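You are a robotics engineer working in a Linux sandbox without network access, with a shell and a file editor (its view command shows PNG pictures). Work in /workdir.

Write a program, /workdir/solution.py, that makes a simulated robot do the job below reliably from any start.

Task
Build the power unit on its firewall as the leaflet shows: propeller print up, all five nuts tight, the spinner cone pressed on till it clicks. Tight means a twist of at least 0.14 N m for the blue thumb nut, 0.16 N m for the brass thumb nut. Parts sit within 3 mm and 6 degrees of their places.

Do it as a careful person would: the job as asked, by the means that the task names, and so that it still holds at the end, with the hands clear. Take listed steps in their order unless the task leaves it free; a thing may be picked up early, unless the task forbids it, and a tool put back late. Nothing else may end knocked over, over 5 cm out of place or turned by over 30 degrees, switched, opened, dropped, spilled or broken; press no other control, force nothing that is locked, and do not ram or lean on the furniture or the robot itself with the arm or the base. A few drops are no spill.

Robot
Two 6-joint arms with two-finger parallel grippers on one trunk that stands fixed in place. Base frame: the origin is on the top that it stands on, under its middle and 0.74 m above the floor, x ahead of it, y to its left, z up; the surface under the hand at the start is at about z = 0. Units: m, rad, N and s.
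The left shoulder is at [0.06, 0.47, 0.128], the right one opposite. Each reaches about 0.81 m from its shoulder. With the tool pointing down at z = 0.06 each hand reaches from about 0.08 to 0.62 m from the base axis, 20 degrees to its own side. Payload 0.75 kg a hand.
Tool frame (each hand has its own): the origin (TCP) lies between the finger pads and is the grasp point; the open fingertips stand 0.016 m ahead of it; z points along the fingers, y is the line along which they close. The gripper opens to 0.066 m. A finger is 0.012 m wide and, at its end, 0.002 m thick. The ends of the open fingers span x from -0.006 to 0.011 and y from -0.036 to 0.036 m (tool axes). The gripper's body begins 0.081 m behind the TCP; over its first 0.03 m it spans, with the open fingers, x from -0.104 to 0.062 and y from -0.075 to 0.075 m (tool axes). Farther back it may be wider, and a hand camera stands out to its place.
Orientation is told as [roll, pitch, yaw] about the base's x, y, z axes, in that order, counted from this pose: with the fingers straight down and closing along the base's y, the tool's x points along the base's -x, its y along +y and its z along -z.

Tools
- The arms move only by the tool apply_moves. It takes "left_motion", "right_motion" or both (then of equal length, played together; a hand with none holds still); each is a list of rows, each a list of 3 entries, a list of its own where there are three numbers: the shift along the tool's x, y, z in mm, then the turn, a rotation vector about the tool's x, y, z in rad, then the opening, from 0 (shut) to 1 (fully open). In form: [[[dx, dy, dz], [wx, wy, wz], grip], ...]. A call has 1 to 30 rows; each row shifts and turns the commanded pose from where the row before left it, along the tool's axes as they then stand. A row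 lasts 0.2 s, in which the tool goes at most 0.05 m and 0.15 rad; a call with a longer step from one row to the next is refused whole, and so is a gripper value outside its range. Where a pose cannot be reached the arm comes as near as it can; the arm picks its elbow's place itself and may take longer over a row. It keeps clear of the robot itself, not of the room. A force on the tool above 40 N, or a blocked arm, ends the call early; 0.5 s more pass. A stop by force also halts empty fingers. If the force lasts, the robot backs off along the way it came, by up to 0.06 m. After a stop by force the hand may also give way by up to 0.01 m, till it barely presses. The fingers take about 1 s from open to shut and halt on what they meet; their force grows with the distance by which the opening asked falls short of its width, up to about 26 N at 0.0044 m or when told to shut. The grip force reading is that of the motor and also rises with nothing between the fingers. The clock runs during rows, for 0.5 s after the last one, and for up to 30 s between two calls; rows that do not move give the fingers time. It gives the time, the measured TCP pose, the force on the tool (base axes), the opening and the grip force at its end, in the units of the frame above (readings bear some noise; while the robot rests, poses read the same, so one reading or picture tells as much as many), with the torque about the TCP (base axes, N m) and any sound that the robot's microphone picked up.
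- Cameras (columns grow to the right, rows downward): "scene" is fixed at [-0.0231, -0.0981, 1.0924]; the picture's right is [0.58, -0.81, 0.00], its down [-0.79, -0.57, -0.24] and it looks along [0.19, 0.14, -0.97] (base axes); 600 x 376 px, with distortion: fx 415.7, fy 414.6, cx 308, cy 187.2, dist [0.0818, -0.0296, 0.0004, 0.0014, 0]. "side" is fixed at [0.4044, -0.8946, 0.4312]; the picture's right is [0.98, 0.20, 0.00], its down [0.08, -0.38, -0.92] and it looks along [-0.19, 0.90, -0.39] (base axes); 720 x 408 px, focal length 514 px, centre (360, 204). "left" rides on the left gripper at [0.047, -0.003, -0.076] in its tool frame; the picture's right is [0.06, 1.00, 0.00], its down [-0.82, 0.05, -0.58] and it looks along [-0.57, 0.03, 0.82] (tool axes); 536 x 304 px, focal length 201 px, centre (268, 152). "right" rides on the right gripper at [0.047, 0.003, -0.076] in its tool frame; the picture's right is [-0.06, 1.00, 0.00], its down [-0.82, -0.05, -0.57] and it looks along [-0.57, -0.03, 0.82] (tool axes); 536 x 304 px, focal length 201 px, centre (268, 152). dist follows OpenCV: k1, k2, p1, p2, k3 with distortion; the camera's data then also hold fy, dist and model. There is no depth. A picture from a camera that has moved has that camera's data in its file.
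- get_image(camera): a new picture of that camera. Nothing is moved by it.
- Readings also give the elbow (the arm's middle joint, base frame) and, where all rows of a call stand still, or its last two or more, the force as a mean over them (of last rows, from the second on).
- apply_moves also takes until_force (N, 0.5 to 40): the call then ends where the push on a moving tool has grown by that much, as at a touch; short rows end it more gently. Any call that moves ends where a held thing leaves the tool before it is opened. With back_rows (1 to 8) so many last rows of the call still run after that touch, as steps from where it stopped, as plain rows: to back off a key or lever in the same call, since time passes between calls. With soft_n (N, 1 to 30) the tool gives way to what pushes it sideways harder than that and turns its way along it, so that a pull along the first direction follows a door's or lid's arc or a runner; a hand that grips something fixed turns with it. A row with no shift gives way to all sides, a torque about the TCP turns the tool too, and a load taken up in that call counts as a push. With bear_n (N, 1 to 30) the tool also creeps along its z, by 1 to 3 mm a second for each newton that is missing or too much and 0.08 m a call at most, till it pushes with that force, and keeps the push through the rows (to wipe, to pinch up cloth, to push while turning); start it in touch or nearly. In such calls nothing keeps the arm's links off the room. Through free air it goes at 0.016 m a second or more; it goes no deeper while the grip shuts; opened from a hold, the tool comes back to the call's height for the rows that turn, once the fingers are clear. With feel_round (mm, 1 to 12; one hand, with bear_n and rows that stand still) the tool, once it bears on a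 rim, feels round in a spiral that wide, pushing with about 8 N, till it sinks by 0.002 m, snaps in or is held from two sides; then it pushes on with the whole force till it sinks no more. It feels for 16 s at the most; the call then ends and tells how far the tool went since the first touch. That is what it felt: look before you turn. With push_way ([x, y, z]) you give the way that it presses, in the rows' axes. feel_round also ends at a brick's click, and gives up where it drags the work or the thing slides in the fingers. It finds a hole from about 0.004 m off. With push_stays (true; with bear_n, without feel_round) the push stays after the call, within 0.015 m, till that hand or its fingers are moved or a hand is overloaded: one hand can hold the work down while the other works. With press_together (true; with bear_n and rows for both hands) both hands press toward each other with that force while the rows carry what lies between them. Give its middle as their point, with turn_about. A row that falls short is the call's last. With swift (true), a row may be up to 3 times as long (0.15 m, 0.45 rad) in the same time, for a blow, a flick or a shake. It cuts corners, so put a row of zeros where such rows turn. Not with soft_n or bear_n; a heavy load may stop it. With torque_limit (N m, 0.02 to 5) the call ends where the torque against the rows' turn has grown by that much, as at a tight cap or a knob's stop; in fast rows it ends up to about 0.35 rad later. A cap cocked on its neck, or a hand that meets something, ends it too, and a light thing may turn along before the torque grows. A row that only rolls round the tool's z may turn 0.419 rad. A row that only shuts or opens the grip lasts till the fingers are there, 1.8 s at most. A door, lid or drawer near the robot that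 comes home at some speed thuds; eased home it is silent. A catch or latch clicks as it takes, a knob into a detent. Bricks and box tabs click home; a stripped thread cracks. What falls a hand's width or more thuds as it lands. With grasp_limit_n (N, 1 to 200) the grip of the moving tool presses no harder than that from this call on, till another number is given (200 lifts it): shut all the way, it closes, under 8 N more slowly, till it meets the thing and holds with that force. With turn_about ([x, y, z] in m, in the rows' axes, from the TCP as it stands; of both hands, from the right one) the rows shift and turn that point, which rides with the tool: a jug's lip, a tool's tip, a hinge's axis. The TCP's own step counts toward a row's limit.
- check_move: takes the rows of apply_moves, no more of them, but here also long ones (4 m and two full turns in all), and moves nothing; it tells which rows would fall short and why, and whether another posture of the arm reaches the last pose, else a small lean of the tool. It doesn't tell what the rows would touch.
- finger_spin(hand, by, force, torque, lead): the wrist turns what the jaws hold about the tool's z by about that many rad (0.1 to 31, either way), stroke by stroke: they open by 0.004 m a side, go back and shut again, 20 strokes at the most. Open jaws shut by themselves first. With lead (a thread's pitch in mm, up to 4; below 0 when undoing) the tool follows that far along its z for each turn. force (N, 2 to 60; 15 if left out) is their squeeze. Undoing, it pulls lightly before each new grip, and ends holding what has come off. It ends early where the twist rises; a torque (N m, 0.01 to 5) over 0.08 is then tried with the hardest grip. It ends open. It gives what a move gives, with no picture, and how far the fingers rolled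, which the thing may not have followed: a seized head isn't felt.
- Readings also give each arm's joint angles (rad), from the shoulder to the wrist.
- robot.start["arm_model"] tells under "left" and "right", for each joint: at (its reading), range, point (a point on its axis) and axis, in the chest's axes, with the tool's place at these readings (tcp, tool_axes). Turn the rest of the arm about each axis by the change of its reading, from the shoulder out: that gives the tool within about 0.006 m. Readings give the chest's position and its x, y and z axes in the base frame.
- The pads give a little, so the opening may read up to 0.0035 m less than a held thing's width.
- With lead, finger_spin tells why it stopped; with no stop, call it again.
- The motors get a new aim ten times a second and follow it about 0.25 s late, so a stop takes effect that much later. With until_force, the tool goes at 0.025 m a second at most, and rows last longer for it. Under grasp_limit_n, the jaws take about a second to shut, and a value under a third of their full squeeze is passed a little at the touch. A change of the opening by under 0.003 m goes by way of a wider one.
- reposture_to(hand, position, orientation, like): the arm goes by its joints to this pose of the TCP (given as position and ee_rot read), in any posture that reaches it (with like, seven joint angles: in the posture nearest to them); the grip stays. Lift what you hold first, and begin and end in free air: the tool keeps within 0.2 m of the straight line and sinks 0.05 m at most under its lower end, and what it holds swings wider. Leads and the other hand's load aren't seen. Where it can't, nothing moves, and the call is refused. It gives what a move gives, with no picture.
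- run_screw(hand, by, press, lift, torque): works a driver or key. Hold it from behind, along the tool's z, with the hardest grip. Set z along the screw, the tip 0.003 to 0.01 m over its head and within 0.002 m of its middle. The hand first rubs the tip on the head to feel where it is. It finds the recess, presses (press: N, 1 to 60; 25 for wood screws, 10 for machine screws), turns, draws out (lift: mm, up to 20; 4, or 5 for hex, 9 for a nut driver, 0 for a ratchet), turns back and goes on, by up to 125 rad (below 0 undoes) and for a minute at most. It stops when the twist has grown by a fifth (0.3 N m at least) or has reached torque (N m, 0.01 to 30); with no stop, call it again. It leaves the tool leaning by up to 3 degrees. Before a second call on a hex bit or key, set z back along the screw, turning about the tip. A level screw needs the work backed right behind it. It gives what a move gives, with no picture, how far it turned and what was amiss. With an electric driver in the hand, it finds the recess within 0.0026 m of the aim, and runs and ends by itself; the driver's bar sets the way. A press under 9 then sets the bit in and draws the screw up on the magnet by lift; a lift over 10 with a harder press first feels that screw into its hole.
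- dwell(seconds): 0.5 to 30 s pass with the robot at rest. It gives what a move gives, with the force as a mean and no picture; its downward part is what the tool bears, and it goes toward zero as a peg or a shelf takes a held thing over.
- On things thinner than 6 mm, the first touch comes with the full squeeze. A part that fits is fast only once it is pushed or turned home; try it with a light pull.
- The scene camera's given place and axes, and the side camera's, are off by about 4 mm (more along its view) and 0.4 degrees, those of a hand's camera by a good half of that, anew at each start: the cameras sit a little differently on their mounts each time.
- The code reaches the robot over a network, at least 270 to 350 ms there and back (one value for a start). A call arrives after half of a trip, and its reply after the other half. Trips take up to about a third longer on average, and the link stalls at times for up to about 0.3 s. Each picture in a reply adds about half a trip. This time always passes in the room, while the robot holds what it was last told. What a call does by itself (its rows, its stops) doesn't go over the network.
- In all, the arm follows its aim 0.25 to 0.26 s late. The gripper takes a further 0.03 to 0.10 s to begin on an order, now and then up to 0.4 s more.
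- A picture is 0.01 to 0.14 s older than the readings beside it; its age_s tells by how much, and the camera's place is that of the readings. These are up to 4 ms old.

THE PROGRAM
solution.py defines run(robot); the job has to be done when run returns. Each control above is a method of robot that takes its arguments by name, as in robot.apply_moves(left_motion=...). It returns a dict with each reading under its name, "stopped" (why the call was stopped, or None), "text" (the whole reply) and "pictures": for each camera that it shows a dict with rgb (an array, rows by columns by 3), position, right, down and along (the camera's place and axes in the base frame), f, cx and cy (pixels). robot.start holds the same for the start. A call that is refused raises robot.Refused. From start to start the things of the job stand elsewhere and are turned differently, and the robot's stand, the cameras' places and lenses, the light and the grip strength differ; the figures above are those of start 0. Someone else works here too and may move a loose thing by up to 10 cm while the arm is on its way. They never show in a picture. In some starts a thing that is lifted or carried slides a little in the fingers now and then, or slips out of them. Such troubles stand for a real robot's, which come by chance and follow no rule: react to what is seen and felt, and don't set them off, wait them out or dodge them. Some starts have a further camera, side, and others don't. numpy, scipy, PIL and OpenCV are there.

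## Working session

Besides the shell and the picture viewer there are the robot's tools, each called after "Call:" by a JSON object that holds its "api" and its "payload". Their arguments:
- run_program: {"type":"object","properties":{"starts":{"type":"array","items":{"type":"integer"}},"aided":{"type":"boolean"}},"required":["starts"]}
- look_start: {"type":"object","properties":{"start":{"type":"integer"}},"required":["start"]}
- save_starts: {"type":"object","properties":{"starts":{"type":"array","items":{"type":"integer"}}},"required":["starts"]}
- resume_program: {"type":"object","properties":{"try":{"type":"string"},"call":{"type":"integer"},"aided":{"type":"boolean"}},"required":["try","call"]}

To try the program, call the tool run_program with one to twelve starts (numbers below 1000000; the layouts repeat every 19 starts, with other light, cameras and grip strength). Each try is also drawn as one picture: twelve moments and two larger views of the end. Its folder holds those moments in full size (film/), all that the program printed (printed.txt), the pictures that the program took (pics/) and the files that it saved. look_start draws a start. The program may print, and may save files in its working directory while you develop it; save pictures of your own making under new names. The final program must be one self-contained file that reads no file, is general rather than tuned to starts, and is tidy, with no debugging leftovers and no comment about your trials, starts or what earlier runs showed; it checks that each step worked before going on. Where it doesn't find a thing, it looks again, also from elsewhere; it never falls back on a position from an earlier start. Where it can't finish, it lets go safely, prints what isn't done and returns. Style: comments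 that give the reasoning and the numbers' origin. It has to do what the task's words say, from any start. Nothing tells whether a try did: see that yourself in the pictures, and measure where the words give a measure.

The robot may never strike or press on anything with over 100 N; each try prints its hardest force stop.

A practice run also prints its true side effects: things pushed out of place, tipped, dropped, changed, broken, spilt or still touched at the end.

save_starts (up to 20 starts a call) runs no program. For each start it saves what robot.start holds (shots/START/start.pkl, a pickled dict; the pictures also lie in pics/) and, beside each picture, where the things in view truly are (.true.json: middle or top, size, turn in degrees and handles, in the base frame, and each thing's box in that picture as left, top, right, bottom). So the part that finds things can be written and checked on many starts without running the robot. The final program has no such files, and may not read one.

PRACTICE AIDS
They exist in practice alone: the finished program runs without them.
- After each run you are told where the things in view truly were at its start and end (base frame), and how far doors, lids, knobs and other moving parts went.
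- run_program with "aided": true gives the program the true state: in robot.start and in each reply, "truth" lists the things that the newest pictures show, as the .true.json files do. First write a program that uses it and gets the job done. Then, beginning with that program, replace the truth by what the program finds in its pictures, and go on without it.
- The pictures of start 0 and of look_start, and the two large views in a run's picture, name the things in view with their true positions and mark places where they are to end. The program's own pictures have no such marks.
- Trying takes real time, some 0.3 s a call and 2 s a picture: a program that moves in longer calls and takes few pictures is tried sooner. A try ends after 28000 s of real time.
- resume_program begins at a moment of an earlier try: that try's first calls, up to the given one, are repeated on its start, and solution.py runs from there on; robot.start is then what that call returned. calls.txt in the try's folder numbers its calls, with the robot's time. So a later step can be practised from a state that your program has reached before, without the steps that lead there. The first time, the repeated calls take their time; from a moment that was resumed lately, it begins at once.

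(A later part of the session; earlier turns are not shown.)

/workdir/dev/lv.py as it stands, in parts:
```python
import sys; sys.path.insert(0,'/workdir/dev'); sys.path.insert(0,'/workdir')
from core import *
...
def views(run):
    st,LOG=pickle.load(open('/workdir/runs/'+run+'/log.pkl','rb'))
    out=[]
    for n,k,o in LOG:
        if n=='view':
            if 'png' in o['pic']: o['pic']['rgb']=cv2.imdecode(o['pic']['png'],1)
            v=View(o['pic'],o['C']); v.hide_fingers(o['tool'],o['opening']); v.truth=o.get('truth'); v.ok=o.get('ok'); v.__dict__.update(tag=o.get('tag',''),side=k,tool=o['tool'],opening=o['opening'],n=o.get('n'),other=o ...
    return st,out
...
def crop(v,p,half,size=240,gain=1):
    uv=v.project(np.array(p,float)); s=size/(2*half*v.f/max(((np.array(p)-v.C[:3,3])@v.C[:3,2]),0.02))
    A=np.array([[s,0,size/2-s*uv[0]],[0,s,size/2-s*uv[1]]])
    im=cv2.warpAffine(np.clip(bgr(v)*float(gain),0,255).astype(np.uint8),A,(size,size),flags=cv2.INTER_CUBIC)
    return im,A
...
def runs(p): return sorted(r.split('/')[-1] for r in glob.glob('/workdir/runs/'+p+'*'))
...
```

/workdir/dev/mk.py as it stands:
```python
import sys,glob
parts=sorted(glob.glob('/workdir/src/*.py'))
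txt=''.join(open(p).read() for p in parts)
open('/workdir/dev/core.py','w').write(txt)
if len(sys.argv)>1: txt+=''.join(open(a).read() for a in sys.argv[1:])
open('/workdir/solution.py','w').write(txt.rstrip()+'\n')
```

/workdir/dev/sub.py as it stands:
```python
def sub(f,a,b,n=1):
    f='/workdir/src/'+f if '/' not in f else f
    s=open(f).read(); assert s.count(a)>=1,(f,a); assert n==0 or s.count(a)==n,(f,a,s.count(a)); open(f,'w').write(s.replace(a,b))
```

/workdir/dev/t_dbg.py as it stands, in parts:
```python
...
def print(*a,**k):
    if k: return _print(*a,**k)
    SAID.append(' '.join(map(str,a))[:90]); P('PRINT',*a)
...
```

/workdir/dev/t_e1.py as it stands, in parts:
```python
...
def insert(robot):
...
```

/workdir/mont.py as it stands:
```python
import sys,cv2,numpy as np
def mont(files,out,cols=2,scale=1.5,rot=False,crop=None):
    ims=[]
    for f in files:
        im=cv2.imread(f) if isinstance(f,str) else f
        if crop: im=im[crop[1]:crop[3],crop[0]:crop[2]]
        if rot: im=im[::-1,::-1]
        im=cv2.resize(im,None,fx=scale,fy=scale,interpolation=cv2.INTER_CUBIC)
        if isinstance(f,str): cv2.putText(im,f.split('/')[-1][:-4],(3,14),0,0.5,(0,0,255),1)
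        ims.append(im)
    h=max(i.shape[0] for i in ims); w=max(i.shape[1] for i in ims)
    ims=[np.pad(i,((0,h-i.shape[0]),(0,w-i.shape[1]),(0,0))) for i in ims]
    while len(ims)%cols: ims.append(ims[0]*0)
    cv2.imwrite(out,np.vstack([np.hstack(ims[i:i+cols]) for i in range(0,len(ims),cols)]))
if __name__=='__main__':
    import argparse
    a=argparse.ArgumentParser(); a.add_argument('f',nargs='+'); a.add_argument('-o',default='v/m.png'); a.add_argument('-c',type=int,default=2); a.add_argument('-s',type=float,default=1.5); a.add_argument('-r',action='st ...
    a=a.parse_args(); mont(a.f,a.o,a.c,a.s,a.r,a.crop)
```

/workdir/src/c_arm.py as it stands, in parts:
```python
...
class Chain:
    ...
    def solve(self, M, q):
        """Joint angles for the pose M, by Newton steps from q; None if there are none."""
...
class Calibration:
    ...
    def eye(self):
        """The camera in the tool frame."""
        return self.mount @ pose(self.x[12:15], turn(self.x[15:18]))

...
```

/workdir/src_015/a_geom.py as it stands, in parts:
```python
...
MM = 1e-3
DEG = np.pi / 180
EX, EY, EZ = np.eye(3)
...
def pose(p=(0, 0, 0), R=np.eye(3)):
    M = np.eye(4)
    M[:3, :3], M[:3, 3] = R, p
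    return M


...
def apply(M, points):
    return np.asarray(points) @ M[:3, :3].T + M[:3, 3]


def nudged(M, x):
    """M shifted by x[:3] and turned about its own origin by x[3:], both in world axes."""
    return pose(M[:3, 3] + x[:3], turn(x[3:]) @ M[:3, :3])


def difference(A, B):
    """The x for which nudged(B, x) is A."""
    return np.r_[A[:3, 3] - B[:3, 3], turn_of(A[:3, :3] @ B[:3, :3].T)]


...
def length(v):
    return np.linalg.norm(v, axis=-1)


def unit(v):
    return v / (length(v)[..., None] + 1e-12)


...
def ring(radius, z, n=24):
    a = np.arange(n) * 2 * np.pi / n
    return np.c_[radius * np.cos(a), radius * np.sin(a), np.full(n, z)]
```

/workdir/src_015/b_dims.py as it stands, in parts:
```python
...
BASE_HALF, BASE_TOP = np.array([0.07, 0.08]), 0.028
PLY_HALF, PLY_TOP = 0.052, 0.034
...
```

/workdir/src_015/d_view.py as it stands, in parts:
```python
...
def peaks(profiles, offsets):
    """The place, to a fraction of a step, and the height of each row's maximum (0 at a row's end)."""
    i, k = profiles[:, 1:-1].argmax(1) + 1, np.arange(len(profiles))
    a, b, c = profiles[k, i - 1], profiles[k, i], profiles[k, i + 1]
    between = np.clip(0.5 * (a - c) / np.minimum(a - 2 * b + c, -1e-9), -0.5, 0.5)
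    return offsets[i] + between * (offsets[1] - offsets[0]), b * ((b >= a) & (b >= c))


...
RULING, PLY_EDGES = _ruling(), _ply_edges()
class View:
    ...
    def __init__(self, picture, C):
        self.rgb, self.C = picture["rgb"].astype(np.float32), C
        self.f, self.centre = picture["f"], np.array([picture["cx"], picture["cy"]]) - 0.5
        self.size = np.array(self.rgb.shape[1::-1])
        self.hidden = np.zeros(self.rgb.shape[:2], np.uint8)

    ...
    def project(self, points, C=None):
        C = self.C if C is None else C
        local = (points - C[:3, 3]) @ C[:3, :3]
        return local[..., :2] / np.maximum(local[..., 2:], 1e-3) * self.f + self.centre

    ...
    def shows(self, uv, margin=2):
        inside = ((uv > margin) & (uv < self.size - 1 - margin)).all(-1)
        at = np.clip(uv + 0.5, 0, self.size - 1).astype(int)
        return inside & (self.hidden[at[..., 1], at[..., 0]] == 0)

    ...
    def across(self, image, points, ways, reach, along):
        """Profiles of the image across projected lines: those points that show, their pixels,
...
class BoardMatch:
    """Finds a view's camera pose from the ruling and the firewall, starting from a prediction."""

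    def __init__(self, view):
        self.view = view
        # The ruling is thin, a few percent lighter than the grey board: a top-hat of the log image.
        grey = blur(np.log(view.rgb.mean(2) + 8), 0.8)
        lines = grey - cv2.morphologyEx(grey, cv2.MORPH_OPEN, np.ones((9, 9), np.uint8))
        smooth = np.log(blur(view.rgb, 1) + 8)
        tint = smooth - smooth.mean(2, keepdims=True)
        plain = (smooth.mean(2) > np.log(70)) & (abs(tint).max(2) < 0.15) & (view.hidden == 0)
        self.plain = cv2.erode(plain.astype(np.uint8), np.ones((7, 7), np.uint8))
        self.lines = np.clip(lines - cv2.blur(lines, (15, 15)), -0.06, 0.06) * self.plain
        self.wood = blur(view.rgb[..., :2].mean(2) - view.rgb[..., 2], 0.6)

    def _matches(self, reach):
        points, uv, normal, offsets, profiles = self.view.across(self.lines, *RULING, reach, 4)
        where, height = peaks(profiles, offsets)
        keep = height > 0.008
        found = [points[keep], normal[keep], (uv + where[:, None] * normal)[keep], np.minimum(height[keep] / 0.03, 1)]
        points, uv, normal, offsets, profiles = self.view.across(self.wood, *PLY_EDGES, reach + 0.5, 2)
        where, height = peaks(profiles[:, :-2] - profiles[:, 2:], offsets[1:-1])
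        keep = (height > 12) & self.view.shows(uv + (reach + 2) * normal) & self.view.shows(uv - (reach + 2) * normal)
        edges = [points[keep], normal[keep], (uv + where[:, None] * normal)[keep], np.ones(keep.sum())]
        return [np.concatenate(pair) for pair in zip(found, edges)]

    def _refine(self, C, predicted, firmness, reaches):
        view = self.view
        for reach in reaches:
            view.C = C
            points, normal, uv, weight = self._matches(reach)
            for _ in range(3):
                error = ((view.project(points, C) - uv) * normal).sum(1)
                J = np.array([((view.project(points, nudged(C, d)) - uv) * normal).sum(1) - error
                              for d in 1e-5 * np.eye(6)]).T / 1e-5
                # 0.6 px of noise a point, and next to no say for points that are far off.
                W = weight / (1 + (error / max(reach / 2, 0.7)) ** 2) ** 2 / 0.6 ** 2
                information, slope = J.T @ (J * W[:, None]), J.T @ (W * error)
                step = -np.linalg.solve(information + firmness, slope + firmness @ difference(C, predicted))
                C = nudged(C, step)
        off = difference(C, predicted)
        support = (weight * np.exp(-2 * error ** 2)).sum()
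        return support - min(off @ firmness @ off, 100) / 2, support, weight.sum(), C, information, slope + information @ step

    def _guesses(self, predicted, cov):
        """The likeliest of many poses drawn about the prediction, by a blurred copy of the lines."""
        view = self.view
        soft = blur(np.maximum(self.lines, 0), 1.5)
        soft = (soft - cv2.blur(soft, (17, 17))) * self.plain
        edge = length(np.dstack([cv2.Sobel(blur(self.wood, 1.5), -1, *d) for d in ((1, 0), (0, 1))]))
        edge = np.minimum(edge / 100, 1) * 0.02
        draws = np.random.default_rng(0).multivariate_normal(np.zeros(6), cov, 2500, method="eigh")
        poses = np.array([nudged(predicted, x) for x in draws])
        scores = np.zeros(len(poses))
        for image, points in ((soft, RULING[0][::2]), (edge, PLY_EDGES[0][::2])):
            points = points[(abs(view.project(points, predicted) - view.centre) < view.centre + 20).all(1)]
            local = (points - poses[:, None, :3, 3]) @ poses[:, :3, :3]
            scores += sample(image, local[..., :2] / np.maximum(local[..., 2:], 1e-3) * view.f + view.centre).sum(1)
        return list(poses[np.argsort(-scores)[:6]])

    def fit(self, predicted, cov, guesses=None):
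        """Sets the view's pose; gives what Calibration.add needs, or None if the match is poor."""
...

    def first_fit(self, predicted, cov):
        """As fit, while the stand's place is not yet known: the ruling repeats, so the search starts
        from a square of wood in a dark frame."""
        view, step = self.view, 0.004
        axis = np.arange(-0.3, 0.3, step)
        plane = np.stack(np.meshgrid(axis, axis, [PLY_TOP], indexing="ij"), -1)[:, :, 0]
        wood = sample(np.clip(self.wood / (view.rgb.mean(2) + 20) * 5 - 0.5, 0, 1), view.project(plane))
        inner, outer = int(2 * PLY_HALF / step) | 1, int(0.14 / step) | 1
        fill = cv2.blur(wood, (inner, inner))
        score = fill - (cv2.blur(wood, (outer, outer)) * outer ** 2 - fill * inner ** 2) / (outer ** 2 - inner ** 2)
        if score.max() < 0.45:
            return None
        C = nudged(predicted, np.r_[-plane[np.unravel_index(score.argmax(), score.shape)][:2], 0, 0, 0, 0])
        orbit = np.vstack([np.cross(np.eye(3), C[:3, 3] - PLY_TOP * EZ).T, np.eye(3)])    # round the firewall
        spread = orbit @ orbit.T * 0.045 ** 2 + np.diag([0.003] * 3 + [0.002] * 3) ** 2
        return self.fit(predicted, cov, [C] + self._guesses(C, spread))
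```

```bash
cd /workdir && cat dev/t_e6.py | head -40; cat > /tmp/e2.py <<'EOF'
import sys; sys.path.insert(0,'/workdir/dev')
from sub import sub
sub('d_view.py','''    def __init__(self, view):
        self.view = view
        # The ruling''','''    def __init__(self, view, stand):
        self.view, self.stand = view, stand
        # The ruling''')
sub('d_view.py','''    def _matches(self, reach):
        points, uv, normal, offsets, profiles = self.view.across(self.lines, *RULING, reach, 4)
        where, height = peaks(profiles, offsets)
        keep = height > 0.008
        found = [points[keep], normal[keep], (uv + where[:, None] * normal)[keep], np.minimum(height[keep] / 0.03, 1)]
        points, uv, normal, offsets, profiles = self.view.across(self.wood, *PLY_EDGES, reach + 0.5, 2)
        where, height = peaks(profiles[:, :-2] - profiles[:, 2:], offsets[1:-1])
        keep = (height > 12) & self.view.shows(uv + (reach + 2) * normal) & self.view.shows(uv - (reach + 2) * normal)
        edges = [points[keep], normal[keep], (uv + where[:, None] * normal)[keep], np.ones(keep.sum())]
        return [np.concatenate(pair) for pair in zip(found, edges)]
''','''    def _ruling_matches(self, reach):
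        """Points that are found within reach (px): the points, normals, pixels found, weights."""
        points, uv, normal, offsets, profiles = self.view.across(self.lines, *RULING, reach, 4)
        where, height = peaks(profiles, offsets)
        keep = height > 0.008
        return points[keep], normal[keep], (uv + where[:, None] * normal)[keep], np.minimum(height[keep] / 0.03, 1)

    def _ply_matches(self, stand, reach):
        points, ways = apply(stand, PLY_EDGES[0]), PLY_EDGES[1] @ stand[:3, :3].T
        points, uv, normal, offsets, profiles = self.view.across(self.wood, points, ways, reach + 0.5, 2)
        where, height = peaks(profiles[:, :-2] - profiles[:, 2:], offsets[1:-1])
        uv = uv + where[:, None] * normal
        keep = (height > 12) & self.view.shows(uv + 3 * normal) & self.view.shows(uv - 3 * normal)
        return points[keep], normal[keep], uv[keep], np.ones(keep.sum())
''')
sub('d_view.py','''            points, normal, uv, weight = self._matches(reach)
''','''            points, normal, uv, weight = map(np.concatenate, zip(self._ruling_matches(reach), self._ply_matches(self.stand, reach)))
''')
sub('d_view.py','''((soft, RULING[0][::2]), (edge, PLY_EDGES[0][::2]))''','''((soft, RULING[0][::2]), (edge, apply(self.stand, PLY_EDGES[0][::2])))''')
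sub('d_view.py','''    def first_fit(self, predicted, cov):''','''    def _follow_stand(self, reaches):
        view, stand, firmness = self.view, self.stand, np.diag([0.003, 0.003, 3 * DEG]) ** 2
        firmness = np.linalg.inv(firmness)
        for reach in reaches:
            points, normal, uv, _ = self._ply_matches(stand, reach)
            error = ((view.project(points) - uv) * normal).sum(1)
            ways = EX, EY, np.cross(EZ, points - stand[:3, 3])
            J = np.array([((view.project(points + 1e-5 * way) - uv) * normal).sum(1) - error for way in ways]).T / 1e-5
            step = np.zeros(3)
            for _ in range(4):
                W = 1 / (1 + ((error + J @ step) / max(reach / 2, 0.7)) ** 2) ** 2 / 0.6 ** 2
                H = J.T @ (J * W[:, None]) + firmness
                step = -np.linalg.solve(H, J.T @ (W * error) + firmness @ difference(stand, self.stand)[[0, 1, 5]])
            stand = nudged(stand, np.r_[step[:2], 0, 0, 0, step[2]])
        return np.exp(-2 * error ** 2).sum(), np.sqrt(np.diag(np.linalg.inv(H))), stand

    def stand_pose(self):
        """The stand is not fixed to the board, and creeps while nuts are tightened. Gives its pose if
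        the view shows the firewall's edges well, or else the pose that it had."""
        fits = [self._follow_stand(reaches) for reaches in ((3, 2, 1.5), (7, 5, 3, 2, 1.5), (16, 11, 7, 5, 3, 2, 1.5))]
        support, spread, stand = max(fits, key=lambda fit: fit[0] - 1000 * length(difference(fit[2], self.stand)[:2]))
        self.report = support, spread
        return stand if support > 18 and (spread < [0.0003, 0.0003, 0.4 * DEG]).all() else self.stand

    def first_fit(self, predicted, cov):''')
EOF
python3 /tmp/e2.py && python3 dev/mk.py dev/t_dbg.py dev/t_job.py && cat > dev/h1.py <<'EOF'
from lv import *
import sys
for run in runs('015'):
    if len(sys.argv)>1 and run[-2:] not in sys.argv[1:]: continue
    st,V=views(run); s0=[t for t in st['truth'] if 'stand' in t['name']][0]; stand=np.eye(4); E=[]; bad=[]
    for v in V[14:]:
        if length(v.C[:3,3])>0.3: continue
        m=BoardMatch(v,stand); new=m.stand_pose(); upd=new is not stand; stand=new
        t=[t for t in (v.truth or []) if 'stand' in t['name']]
        if not t: continue
        tr=np.r_[(np.array(t[0]['centre'])-s0['centre'])[:2]/MM,t[0]['yaw']-s0['yaw']]
        e=difference(stand,np.eye(4))[[0,1,5]]/[MM,MM,DEG]
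        if len(sys.argv)>1: print(v.n,v.tag,upd,e.round(1),tr,'sup %.0f'%m.report[0],m.report[1]/[MM,MM,DEG],'dist %.2f'%length(v.C[:3,3]))
        E.append(np.r_[e-tr,upd])
        if abs(e-tr).max()>1.3: bad.append((v.n,v.tag,upd,e.round(1).tolist(),tr.round(0).tolist()))
    E=np.array(E); print(run,len(E),'updated %.2f'%E[:,3].mean(),'rms',np.sqrt((E[:,:3]**2).mean(0)),bad[:6])
EOF
timeout 550 python3 dev/h1.py
```

```text
def check(arm,poses):
    rows=[];A=arm.servo.command
    for B in poses:
        rows.append([((B[:3,3]-A[:3,3])@A[:3,:3]/MM).tolist(),turn_of(A[:3,:3].T@B[:3,:3]).tolist(),arm.grip]); A=B
    return arm.robot.check_move(**{arm.side+'_motion':rows})
def go(robot):
    L,R,_=load(robot,'010_start8/ck_brass.pkl'); arm=R
    p,t=truths(robot,'cone')[0]; out=bearing(p-arm.shoulder); foot=t['foot_top_z'][0]
    arm.line(raised(arm.tool,0.02)); arm.set_grip(OPEN)
    to(arm,hand_pose([*(p[:2]+[0.1,0.05]),0.17],out))
    rng=np.random.default_rng(0); sh=arm.chain.points[1]; data=[]
    for k in range(150):
        o=rng.uniform(0,0.8); r=rng.uniform(0.09,0.2); yaw=o+rng.uniform(-2.6,2.6); lean=rng.choice([0,0,rng.uniform(-0.6,0.6)]); z=rng.uniform(0.015,0.2)
        far=hand_pose([*(sh+0.3*heading(o))[:2],z+0.03],yaw,lean); near=hand_pose([*(sh+r*heading(o))[:2],z],yaw,lean)
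        res=check(arm,[far,near]); data.append((far,near,res))
        if k<3: P(res)
    pickle.dump(data,open('check.pkl','wb'))
    def spy(yaw,back,z,lean):
        M=hand_pose(np.r_[(p-back*heading(yaw))[:2],z],yaw,lean*DEG)
        if arm.joints(M) is None: P('no',yaw,back); return
        to(arm,M); look(arm,'cone')
    H=pick(arm,'cone',p,t,0.012,0.066,lambda t:out+wrap(t['yaw']*DEG-out,np.pi),x=0.003,lean=-18*DEG)
    P('opening',arm.opening)
    xy=np.array([0.03,-0.22]); onto(arm,'cone',H,xy,0.02,0.012,yaw=np.pi/2,release=0.066); arm.line(raised(arm.tool,0.06)); look(arm)
    p,t=now(robot,'cone',np.r_[xy,0]); out=bearing(p-arm.shoulder)
    for dy,back,z,lean in ((-30,0.05,0.08,0),(0,0.03,0.08,25),(45,0.02,0.08,25),(90,0.05,0.09,0),(60,0.0,0.1,0)):
        spy(out+dy*DEG,back,z,lean)
    H=pick(arm,'cone',p,t,0.012,0.066,lambda t:out+wrap(t['yaw']*DEG-out,np.pi),x=0.003,lean=10*DEG)
    P('opening',arm.opening); save(robot,'cone0',H)
    at=onto(arm,'cone',H,np.zeros(2),0.137,None,yaw=np.pi/2); pt=H[:3,3]
    for z in (0.128,0.122,0.118,0.114,0.111,0.108,0.105,0.102,0.099,0.096):
        g=np.r_[0,0,z]; ok=arm.glide(pt,g,free=False); perr(arm,pt,g,'z%.3f'%z); P(brief(arm.reply),arm.opening); look(arm,'press'); tell(robot,'cone',g)
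        if not ok or 'click' in arm.reply['text'] or arm.force[2]>25: break
    save(robot,'cone1',H)
    if 'click' not in arm.reply['text']:
        for n in (10,20,30):
            arm.send([arm.servo.command]*8,bear_n=n); P(n,brief(arm.reply),arm.force); look(arm,'bear'); tell(robot,'cone',g)
            if 'click' in arm.reply['text']: break
    arm.rest_at(arm.tool); arm.set_grip(OPEN); arm.line(raised(arm.tool,0.04)); look(arm,'done'); tell(robot,'cone',g)
    park(arm); look(arm,'done')
015_start76 60 updated 0.75 rms [0.51 0.44 0.24] [(53, 'visit', True, [0.2, -1.4, -0.1], [0.0, 0.0, 0.0]), (55, 'visit', False, [0.2, -1.4, -0.1], [0.0, 0.0, 0.0]), (151, 'visit', True, [-3.4, 0.2, 0.0], [0.0, 0.0, 0.0])]
015_start77 33 updated 0.76 rms [0.4  0.57 0.25] [(53, 'visit', True, [0.1, -1.8, -0.1], [0.0, 0.0, 0.0]), (55, 'visit', False, [0.1, -1.8, -0.1], [0.0, 0.0, 0.0]), (91, 'visit', True, [-1.4, 0.1, 0.2], [0.0, 0.0, 0.0])]
015_start80 21 updated 0.62 rms [0.11 0.6  0.06] [(53, 'visit', True, [0.1, -1.6, -0.1], [0.0, 0.0, 0.0]), (55, 'visit', False, [0.1, -1.6, -0.1], [0.0, 0.0, 0.0])]
015_start81 72 updated 0.61 rms [1.1  0.77 0.26] [(53, 'visit', True, [0.2, -1.6, -0.2], [0.0, 0.0, 0.0]), (55, 'visit', False, [0.2, -1.6, -0.2], [0.0, 0.0, 0.0]), (87, 'visit', False, [0.2, -1.6, -0.2], [0.0, 0.0, 0.0]), (92, 'visit', False, [0.2, -1.6, -0.2], [0.0, 0.0, 0.0]), (100, 'visit', False, [0.2, -1.6, -0.2], [0.0, 0.0, 0.0]), (102, 'visit', False, [0.2, -1.6, -0.2], [0.0, 0.0, 0.0])]
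015_start82 34 updated 0.65 rms [2.35 3.47 0.58] [(53, 'visit', True, [0.1, -1.6, -0.1], [0.0, 0.0, 0.0]), (55, 'visit', False, [0.1, -1.6, -0.1], [0.0, 0.0, 0.0]), (164, 'visit', True, [-2.2, 0.2, -0.1], [0.0, 0.0, 0.0]), (433, 'spin_down', False, [-0.1, -0.6, -0.1], [8.0, 11.0, -2.0]), (445, 'spin_down', False, [-0.1, -0.6, -0.1], [8.0, 11.0, -2.0]), (456, 'spin_down', False, [-0.1, -0.6, -0.1], [7.0, 11.0, -2.0])]
015_start85 39 updated 0.77 rms [0.55 0.5  0.11] [(115, 'visit', True, [-1.9, 0.5, 0.1], [0.0, 0.0, 0.0]), (146, 'visit', True, [-1.5, -0.1, 0.1], [0.0, 0.0, 0.0]), (149, 'take', False, [-1.5, -0.1, 0.1], [0.0, 0.0, 0.0])]
015_start86 50 updated 0.66 rms [0.89 0.53 0.15] [(36, 'visit', True, [0.2, 1.3, 0.0], [0.0, 0.0, 0.0]), (38, 'visit', False, [0.2, 1.3, 0.0], [0.0, 0.0, 0.0]), (53, 'visit', True, [0.1, -1.7, -0.1], [0.0, 0.0, 0.0]), (303, 'visit', True, [-2.3, 1.1, 0.2], [0.0, 0.0, 0.0]), (306, 'take', False, [-2.3, 1.1, 0.2], [0.0, 0.0, 0.0]), (558, 'visit', True, [-3.4, -0.3, 0.1], [0.0, 0.0, 0.0])]
015_start88 76 updated 0.64 rms [0.5  0.46 0.26] [(53, 'visit', True, [0.2, -1.6, -0.1], [0.0, 0.0, 0.0]), (55, 'visit', False, [0.2, -1.6, -0.1], [0.0, 0.0, 0.0]), (180, 'visit', True, [0.4, -1.3, -0.3], [0.0, 0.0, 0.0]), (653, 'visit', True, [-3.4, -0.4, 0.7], [-2.0, -1.0, 1.0]), (736, 'take', True, [-4.5, -2.3, 0.1], [-2.0, -1.0, 1.0]), (899, 'on_pin', False, [-1.7, -0.6, 1.0], [0.0, 0.0, 0.0])]
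015_start89 43 updated 0.63 rms [0.3  0.48 0.09] [(54, 'visit', True, [0.2, -1.6, -0.1], [0.0, 0.0, 0.0]), (56, 'visit', False, [0.2, -1.6, -0.1], [0.0, 0.0, 0.0])]
015_start90 60 updated 0.58 rms [0.63 0.58 0.28] [(53, 'visit', True, [0.2, -1.6, -0.1], [0.0, 0.0, 0.0]), (55, 'visit', False, [0.2, -1.6, -0.1], [0.0, 0.0, 0.0]), (89, 'visit', True, [-3.1, 0.6, 0.1], [0.0, 0.0, 0.0]), (92, 'take', False, [-3.1, 0.6, 0.1], [0.0, 0.0, 0.0])]
015_start91 67 updated 0.64 rms [0.83 0.45 0.09] [(53, 'visit', True, [0.0, -1.4, -0.0], [0.0, 0.0, 0.0]), (55, 'visit', False, [0.0, -1.4, -0.0], [0.0, 0.0, 0.0]), (122, 'visit', True, [-1.5, 0.3, 0.1], [0.0, 0.0, 0.0]), (127, 'take', False, [-1.5, 0.3, 0.1], [0.0, 0.0, 0.0]), (564, 'visit', True, [-3.4, 0.2, 0.1], [0.0, 0.0, 0.0]), (566, 'visit', False, [-3.4, 0.2, 0.1], [0.0, 0.0, 0.0])]
015_start92 59 updated 0.64 rms [0.15 0.48 0.08] [(36, 'visit', True, [0.1, 1.4, -0.0], [0.0, 0.0, 0.0]), (53, 'visit', True, [0.1, -1.6, -0.1], [0.0, 0.0, 0.0]), (55, 'visit', False, [0.1, -1.6, -0.1], [0.0, 0.0, 0.0])]
```

```bash
cd /workdir && cat > dev/h2.py <<'EOF'
from lv import *
ims=[]
for run,ns in (('015_start76',(53,151)),('015_start82',(164,433)),('015_start86',(303,558))):
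    st,V=views(run)
    for v in V:
        if v.n in ns:
            im,A=crop(v,[0,0,0.034],0.085,400)
            for z,c in ((PLY_TOP,(0,255,0)),(BASE_TOP,(255,0,255))):
                for p in v.project(PLY_EDGES[0]*[1,1,0]+z*EZ)[::2]@A[:,:2].T+A[:,2]: cv2.circle(im,(int(p[0]*16),int(p[1]*16)),16,c,-1,cv2.LINE_AA,4)
            ims.append(im)
cv2.imwrite('/tmp/a.png',np.vstack([np.hstack(ims[:3]),np.hstack(ims[3:])]))
EOF
timeout 200 python3 dev/h2.py
```

```text
(no output)
```

View /tmp/a.png

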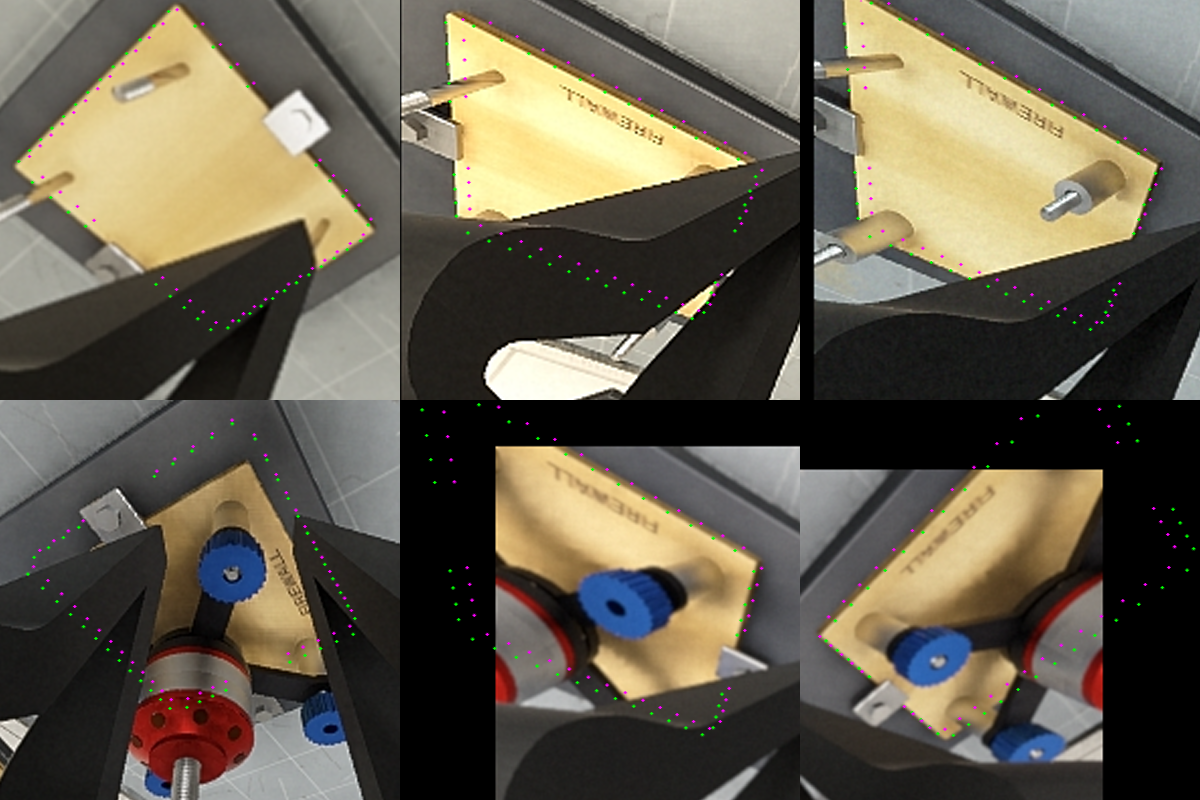

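```bash
cd /workdir && cat > /tmp/e3.py <<'EOF'
import sys; sys.path.insert(0,'/workdir/dev')
from sub import sub
sub('d_view.py','''        points, uv, normal, offsets, profiles = self.view.across(self.wood, points, ways, reach + 0.5, 2)
''','''        # Where the plywood's side shows, its outline isn't that of its top.
        sharp = (unit(self.view.C[:3, 3] - points) * np.cross(ways, EZ)).sum(1) < 0.1
        points, uv, normal, offsets, profiles = self.view.across(self.wood, points[sharp], ways[sharp], reach + 0.5, 2)
''')
sub('d_view.py','''    def _follow_stand(self, reaches):
        view, stand, firmness = self.view, self.stand, np.diag([0.003, 0.003, 3 * DEG]) ** 2
        firmness = np.linalg.inv(firmness)
''','''    def _follow_stand(self, stand, reaches):
        view, firmness = self.view, np.diag(np.array([0.003, 0.003, 3 * DEG]) ** -2)
''')
sub('d_view.py','''        fits = [self._follow_stand(reaches) for reaches in ((3, 2, 1.5), (7, 5, 3, 2, 1.5), (16, 11, 7, 5, 3, 2, 1.5))]
''','''        fits = [self._follow_stand(self.stand, (3, 2, 1.5))]
        fits += [self._follow_stand(pose(shift) @ self.stand, (9, 6, 3, 2, 1.5)) for shift in [np.zeros(3), *ring(0.01, 0, 6)]]
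''')
EOF
python3 /tmp/e3.py && python3 dev/mk.py dev/t_dbg.py dev/t_job.py && time timeout 550 python3 dev/h1.py
```

```text
015_start76 60 updated 0.33 rms [0.77 0.51 0.84] [(577, 'on_pin', False, [0.0, -0.2, -0.1], [2.0, 1.0, 2.0]), (580, 'spin_down', False, [0.0, -0.2, -0.1], [2.0, 1.0, 2.0]), (630, 'on_pin', False, [0.0, -0.2, -0.1], [2.0, 1.0, 2.0]), (633, 'spin_down', False, [0.0, -0.2, -0.1], [2.0, 1.0, 2.0]), (654, 'on_pin', False, [0.0, -0.2, -0.1], [2.0, 1.0, 2.0]), (657, 'spin_down', False, [0.0, -0.2, -0.1], [2.0, 1.0, 2.0])]
015_start77 33 updated 0.45 rms [0.25 0.24 0.21] []
015_start80 21 updated 0.24 rms [0.08 0.12 0.03] []
015_start81 72 updated 0.36 rms [0.29 0.19 0.24] []
015_start82 34 updated 0.32 rms [2.34 3.28 0.56] [(433, 'spin_down', False, [-0.2, -0.0, -0.1], [8.0, 11.0, -2.0]), (445, 'spin_down', False, [-0.2, -0.0, -0.1], [8.0, 11.0, -2.0]), (456, 'spin_down', False, [-0.2, -0.0, -0.1], [7.0, 11.0, -2.0])]
015_start85 39 updated 0.18 rms [0.35 0.39 0.36] []
015_start86 50 updated 0.34 rms [0.31 0.16 0.13] []
015_start88 76 updated 0.41 rms [0.32 0.26 0.24] [(899, 'on_pin', False, [-1.7, -0.6, 1.0], [0.0, 0.0, 0.0]), (912, 'gauge', False, [-1.7, -0.6, 1.0], [0.0, 0.0, 0.0])]
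015_start89 43 updated 0.37 rms [0.1  0.09 0.09] []
015_start90 60 updated 0.25 rms [0.34 0.53 0.24] []
015_start91 67 updated 0.30 rms [0.08 0.23 0.07] []
015_start92 59 updated 0.29 rms [0.09 0.12 0.11] []
real	0m35.563s
user	0m34.383s
sys	0m0.626s
```

```bash
cd /workdir && timeout 550 python3 dev/h1.py 76 88 | tail -n +22 | awk '{$1=$1};1' | cut -c1-120
```

```text
269 gauge False [ 0.1 -0.1 0. ] [0. 0. 0.] sup 0 [3. 3. 3.] dist 0.29
280 visit False [ 0.1 -0.1 0. ] [0. 0. 0.] sup 0 [3. 3. 3.] dist 0.23
284 take False [ 0.1 -0.1 0. ] [0. 0. 0.] sup 9 [3. 0.74 1.24] dist 0.30
290 gauge False [ 0.1 -0.1 0. ] [0. 0. 0.] sup 22 [0.09 3. 0.19] dist 0.21
300 gauge False [ 0.1 -0.1 0. ] [0. 0. 0.] sup 24 [0.09 3. 0.19] dist 0.22
313 on_pin False [ 0.1 -0.1 0. ] [0. 0. 0.] sup 31 [0.09 3. 0.2 ] dist 0.22
318 visit False [ 0.1 -0.1 0. ] [0. 0. 0.] sup 0 [3. 3. 3.] dist 0.26
327 gauge True [-0. -0.1 -0.1] [0. 0. 0.] sup 26 [0.12 0.12 0.18] dist 0.20
340 on_pin True [ 0. -0.2 -0.1] [0. 0. 0.] sup 19 [0.16 0.17 0.23] dist 0.22
344 spin_down False [ 0. -0.2 -0.1] [0. 0. 0.] sup 9 [0.45 3. 0.75] dist 0.21
401 on_pin False [ 0. -0.2 -0.1] [0. 0. 0.] sup 30 [0.11 0.56 0.2 ] dist 0.22
404 spin_down False [ 0. -0.2 -0.1] [0. 0. 0.] sup 28 [0.1 0.7 0.18] dist 0.20
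455 spin_down False [ 0. -0.2 -0.1] [0. 0. 0.] sup 21 [0.12 0.57 0.19] dist 0.20
488 on_pin False [ 0. -0.2 -0.1] [ 0. -1. 0.] sup 27 [0.11 0.81 0.2 ] dist 0.22
492 spin_down False [ 0. -0.2 -0.1] [ 0. -1. 0.] sup 26 [0.11 0.55 0.18] dist 0.20
577 on_pin False [ 0. -0.2 -0.1] [2. 1. 2.] sup 32 [0.11 0.57 0.19] dist 0.22
580 spin_down False [ 0. -0.2 -0.1] [2. 1. 2.] sup 10 [0.48 0.89 0.77] dist 0.21
630 on_pin False [ 0. -0.2 -0.1] [2. 1. 2.] sup 15 [0.55 0.45 0.69] dist 0.22
633 spin_down False [ 0. -0.2 -0.1] [2. 1. 2.] sup 9 [0.41 2.99 0.75] dist 0.21
654 on_pin False [ 0. -0.2 -0.1] [2. 1. 2.] sup 13 [0.56 0.47 0.75] dist 0.22
657 spin_down False [ 0. -0.2 -0.1] [2. 1. 2.] sup 9 [0.41 2.97 0.77] dist 0.20
684 on_pin False [ 0. -0.2 -0.1] [2. 1. 2.] sup 12 [0.45 0.42 0.69] dist 0.22
686 visit False [ 0. -0.2 -0.1] [2. 1. 2.] sup 21 [0.5 0.09 0.15] dist 0.26
692 take False [ 0. -0.2 -0.1] [2. 1. 2.] sup 21 [0.31 0.72 0.64] dist 0.27
698 gauge True [1.9 0.7 1.7] [2. 1. 2.] sup 33 [0.12 0.2 0.26] dist 0.25
708 gauge True [1.9 0.7 1.8] [2. 1. 2.] sup 33 [0.12 0.2 0.25] dist 0.25
716 gauge True [1.8 0.7 1.7] [2. 1. 2.] sup 33 [0.12 0.21 0.26] dist 0.25
727 on_pin True [1.9 0.8 1.6] [2. 1. 2.] sup 37 [0.11 0.18 0.23] dist 0.25
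729 visit False [1.9 0.8 1.6] [2. 1. 2.] sup 0 [3. 3. 3.] dist 0.26
740 gauge False [1.9 0.8 1.6] [2. 1. 2.] sup 35 [0.11 0.31 0.26] dist 0.25
753 on_pin False [1.9 0.8 1.6] [2. 1. 2.] sup 33 [0.11 0.47 0.29] dist 0.25
766 gauge True [2. 0.7 1.7] [2. 1. 2.] sup 35 [0.11 0.25 0.29] dist 0.24
779 on_pin False [2. 0.7 1.7] [2. 1. 2.] sup 32 [0.11 0.31 0.3 ] dist 0.24
793 gauge True [1.9 1.1 1.7] [2. 1. 2.] sup 36 [0.11 0.15 0.22] dist 0.25
801 on_pin True [1.9 1. 1.6] [2. 1. 2.] sup 42 [0.11 0.16 0.22] dist 0.26
804 spin_down True [1.8 0.8 1.6] [2. 1. 2.] sup 32 [0.1 0.2 0.21] dist 0.24
856 on_pin True [1.8 0.5 1.5] [2. 0. 2.] sup 41 [0.11 0.16 0.21] dist 0.25
889 gauge False [1.8 0.5 1.5] [2. 0. 2.] sup 28 [0.17 3. 0.4 ] dist 0.26
902 on_pin False [1.8 0.5 1.5] [2. 0. 2.] sup 32 [0.12 0.55 0.35] dist 0.27
015_start76 60 updated 0.33 rms [0.77 0.51 0.84] [(577, 'on_pin', False, [0.0, -0.2, -0.1], [2.0, 1.0, 2.0]), (580, 'spi
36 visit False [0. 0. 0.] [0. 0. 0.] sup 38 [0.09 0.34 0.17] dist 0.29
38 visit False [0. 0. 0.] [0. 0. 0.] sup 0 [3. 3. 3.] dist 0.29
53 visit False [0. 0. 0.] [0. 0. 0.] sup 35 [0.09 0.32 0.17] dist 0.28
55 visit False [0. 0. 0.] [0. 0. 0.] sup 0 [3. 3. 3.] dist 0.30
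69 visit False [0. 0. 0.] [0. 0. 0.] sup 19 [0.46 0.49 0.78] dist 0.27
84 visit False [0. 0. 0.] [0. 0. 0.] sup 0 [3. 3. 3.] dist 0.28
86 visit True [-0.1 0. 0. ] [0. 0. 0.] sup 54 [0.11 0.11 0.16] dist 0.25
105 take False [-0.1 0. 0. ] [0. 0. 0.] sup 0 [3. 3. 3.] dist 0.25
114 gauge True [ 0.2 0.1 -0.2] [0. 0. 0.] sup 24 [0.13 0.23 0.32] dist 0.18
127 on_pin False [ 0.2 0.1 -0.2] [0. 0. 0.] sup 18 [0.17 0.29 0.49] dist 0.19
129 visit True [ 0.1 0.2 -0.1] [0. 0. 0.] sup 19 [0.25 0.15 0.24] dist 0.23
131 visit False [ 0.1 0.2 -0.1] [0. 0. 0.] sup 9 [0.71 0.84 1.06] dist 0.19
135 take False [ 0.1 0.2 -0.1] [0. 0. 0.] sup 14 [0.13 3. 0.24] dist 0.17
141 gauge False [ 0.1 0.2 -0.1] [0. 0. 0.] sup 6 [1.03 0.99 1.46] dist 0.21
151 on_pin False [ 0.1 0.2 -0.1] [0. 0. 0.] sup 21 [0.31 0.3 0.42] dist 0.22
155 visit True [ 0.1 -0.1 -0.2] [0. 0. 0.] sup 31 [0.08 0.23 0.16] dist 0.23
159 take False [ 0.1 -0.1 -0.2] [0. 0. 0.] sup 5 [0.74 3. 2.01] dist 0.20
166 gauge True [ 0.1 -0.5 0. ] [0. 0. 0.] sup 31 [0.09 0.17 0.18] dist 0.22
178 on_pin True [ 0.1 -0.4 0.1] [0. 0. 0.] sup 37 [0.09 0.17 0.17] dist 0.22
180 visit False [ 0.1 -0.4 0.1] [0. 0. 0.] sup 32 [0.14 0.43 0.24] dist 0.25
182 visit True [ 0. 0. -0.] [0. 0. 0.] sup 57 [0.09 0.1 0.15] dist 0.23
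197 gauge True [-0.2 -0.5 -0. ] [0. 0. 0.] sup 35 [0.11 0.15 0.2 ] dist 0.23
207 on_pin True [-0.2 -0.5 0.1] [0. 0. 0.] sup 31 [0.15 0.15 0.25] dist 0.23
215 take False [-0.2 -0.5 0.1] [0. 0. 0.] sup 0 [3. 3. 3.] dist 0.24
224 gauge True [0. 0.2 0.2] [0. 0. 0.] sup 23 [0.14 0.28 0.27] dist 0.21
233 on_pin False [0. 0.2 0.2] [0. 0. 0.] sup 19 [0.13 0.44 0.22] dist 0.20
265 gauge False [0. 0.2 0.2] [0. 0. 0.] sup 19 [0.1 0.42 0.16] dist 0.19
271 gauge False [0. 0.2 0.2] [0. 0. 0.] sup 21 [0.12 0.59 0.23] dist 0.20
285 on_pin False [0. 0.2 0.2] [0. 0. 0.] sup 20 [0.12 0.58 0.22] dist 0.20
302 gauge False [0. 0.2 0.2] [0. 0. 0.] sup 0 [3. 3. 3.] dist 0.29
312 visit False [0. 0.2 0.2] [0. 0. 0.] sup 0 [3. 3. 3.] dist 0.25
316 take False [0. 0.2 0.2] [0. 0. 0.] sup 0 [3. 3. 3.] dist 0.30
333 visit False [0. 0.2 0.2] [0. 0. 0.] sup 0 [3. 3. 3.] dist 0.25
340 take False [0. 0.2 0.2] [0. 0. 0.] sup 0 [3. 3. 3.] dist 0.26
347 gauge False [0. 0.2 0.2] [0. 0. 0.] sup 20 [0.54 0.5 0.83] dist 0.24
355 visit False [0. 0.2 0.2] [0. 0. 0.] sup 17 [0.81 0.22 0.35] dist 0.29
358 visit False [0. 0.2 0.2] [0. 0. 0.] sup 3 [3. 0.92 2.51] dist 0.21
361 take False [0. 0.2 0.2] [0. 0. 0.] sup 1 [1.29 3. 2.78] dist 0.20
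367 gauge True [ 0.1 0.1 -0. ] [0. 0. 0.] sup 28 [0.13 0.16 0.24] dist 0.20
376 on_pin True [-0.1 0.1 0.1] [0. 0. 0.] sup 26 [0.15 0.2 0.31] dist 0.20
400 visit False [-0.1 0.1 0.1] [0. 0. 0.] sup 0 [3. 3. 3.] dist 0.23
404 take False [-0.1 0.1 0.1] [0. 0. 0.] sup 0 [3. 3. 3.] dist 0.27
410 gauge False [-0.1 0.1 0.1] [0. 0. 0.] sup 21 [0.09 3. 0.2 ] dist 0.21
422 on_pin False [-0.1 0.1 0.1] [0. 0. 0.] sup 34 [0.09 3. 0.19] dist 0.22
438 gauge False [-0.1 0.1 0.1] [0. 0. 0.] sup 19 [0.6 0.1 0.17] dist 0.19
450 on_pin False [-0.1 0.1 0.1] [0. 0. 0.] sup 18 [0.63 0.1 0.17] dist 0.19
454 spin_down False [-0.1 0.1 0.1] [0. 0. 0.] sup 7 [0.53 0.69 1.57] dist 0.21
508 on_pin False [-0.1 0.1 0.1] [0. 0. 0.] sup 15 [0.4 0.7 0.65] dist 0.22
511 spin_down False [-0.1 0.1 0.1] [0. 0. 0.] sup 14 [0.4 0.4 0.7] dist 0.18
575 on_pin False [-0.1 0.1 0.1] [0. 0. 0.] sup 28 [0.11 0.59 0.2 ] dist 0.22
578 spin_down True [-0.2 -0.2 -0.1] [0. 0. 0.] sup 26 [0.12 0.19 0.26] dist 0.19
629 spin_down True [-1.2 -0.5 0.5] [-1. 0. 0.] sup 24 [0.12 0.17 0.27] dist 0.18
649 on_pin True [-1.9 -0.8 1. ] [-2. -1. 1.] sup 29 [0.12 0.18 0.27] dist 0.20
651 visit True [-1.9 -1.3 0.8] [-2. -1. 1.] sup 51 [0.12 0.11 0.15] dist 0.25
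653 visit False [-1.9 -1.3 0.8] [-2. -1. 1.] sup 25 [0.7 0.17 0.28] dist 0.28
656 spin_down True [-1.8 -0.8 0.7] [-2. -1. 1.] sup 28 [0.1 0.13 0.2 ] dist 0.18
704 spin_down True [-1.7 -0.6 0.7] [-2. -1. 1.] sup 29 [0.1 0.12 0.19] dist 0.18
725 on_pin True [-1.5 -0.7 0.5] [-2. -1. 1.] sup 29 [0.11 0.18 0.25] dist 0.20
727 visit True [-1.3 -1.2 0.7] [-2. -1. 1.] sup 52 [0.12 0.11 0.14] dist 0.25
729 visit True [-2.1 -0.4 0.8] [-2. -1. 1.] sup 49 [0.09 0.14 0.14] dist 0.25
736 take False [-2.1 -0.4 0.8] [-2. -1. 1.] sup 20 [0.34 0.69 0.71] dist 0.27
745 gauge True [-1.8 -1. 0.7] [-2. -1. 1.] sup 24 [0.16 0.21 0.33] dist 0.25
751 gauge True [-1.9 -0.9 0.6] [-2. -1. 1.] sup 26 [0.16 0.2 0.31] dist 0.25
758 gauge True [-1.9 -0.8 0.7] [-2. -1. 1.] sup 26 [0.16 0.2 0.3 ] dist 0.25
765 gauge True [-1.8 -1. 0.8] [-2. -1. 1.] sup 26 [0.16 0.21 0.3 ] dist 0.25
779 on_pin True [-1.7 -0.9 0.8] [-2. -1. 1.] sup 28 [0.15 0.2 0.29] dist 0.25
792 gauge False [-1.7 -0.9 0.8] [-2. -1. 1.] sup 30 [0.12 3. 0.31] dist 0.25
801 on_pin False [-1.7 -0.9 0.8] [-2. -1. 1.] sup 30 [0.12 0.54 0.36] dist 0.25
803 visit False [-1.7 -0.9 0.8] [-2. -1. 1.] sup 0 [3. 3. 3.] dist 0.29
814 gauge True [-1.7 -0.9 0.7] [-2. -1. 1.] sup 30 [0.11 0.24 0.27] dist 0.24
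823 on_pin True [-1.6 -1. 0.7] [-2. -1. 1.] sup 35 [0.11 0.26 0.27] dist 0.25
836 gauge True [-1.8 -0.9 0.8] [-2. -1. 1.] sup 24 [0.13 0.26 0.29] dist 0.25
848 on_pin True [-1.7 -1. 0.8] [-2. -1. 1.] sup 26 [0.14 0.3 0.3 ] dist 0.26
851 spin_down True [-1.7 -0.6 1. ] [-2. -1. 1.] sup 25 [0.13 0.27 0.28] dist 0.24
899 on_pin False [-1.7 -0.6 1. ] [0. 0. 0.] sup 32 [0.12 0.36 0.35] dist 0.25
912 gauge False [-1.7 -0.6 1. ] [0. 0. 0.] sup 31 [0.12 0.4 0.33] dist 0.26
015_start88 76 updated 0.41 rms [0.32 0.26 0.24] [(899, 'on_pin', False, [-1.7, -0.6, 1.0], [0.0, 0.0, 0.0]), (912, 'gau
```

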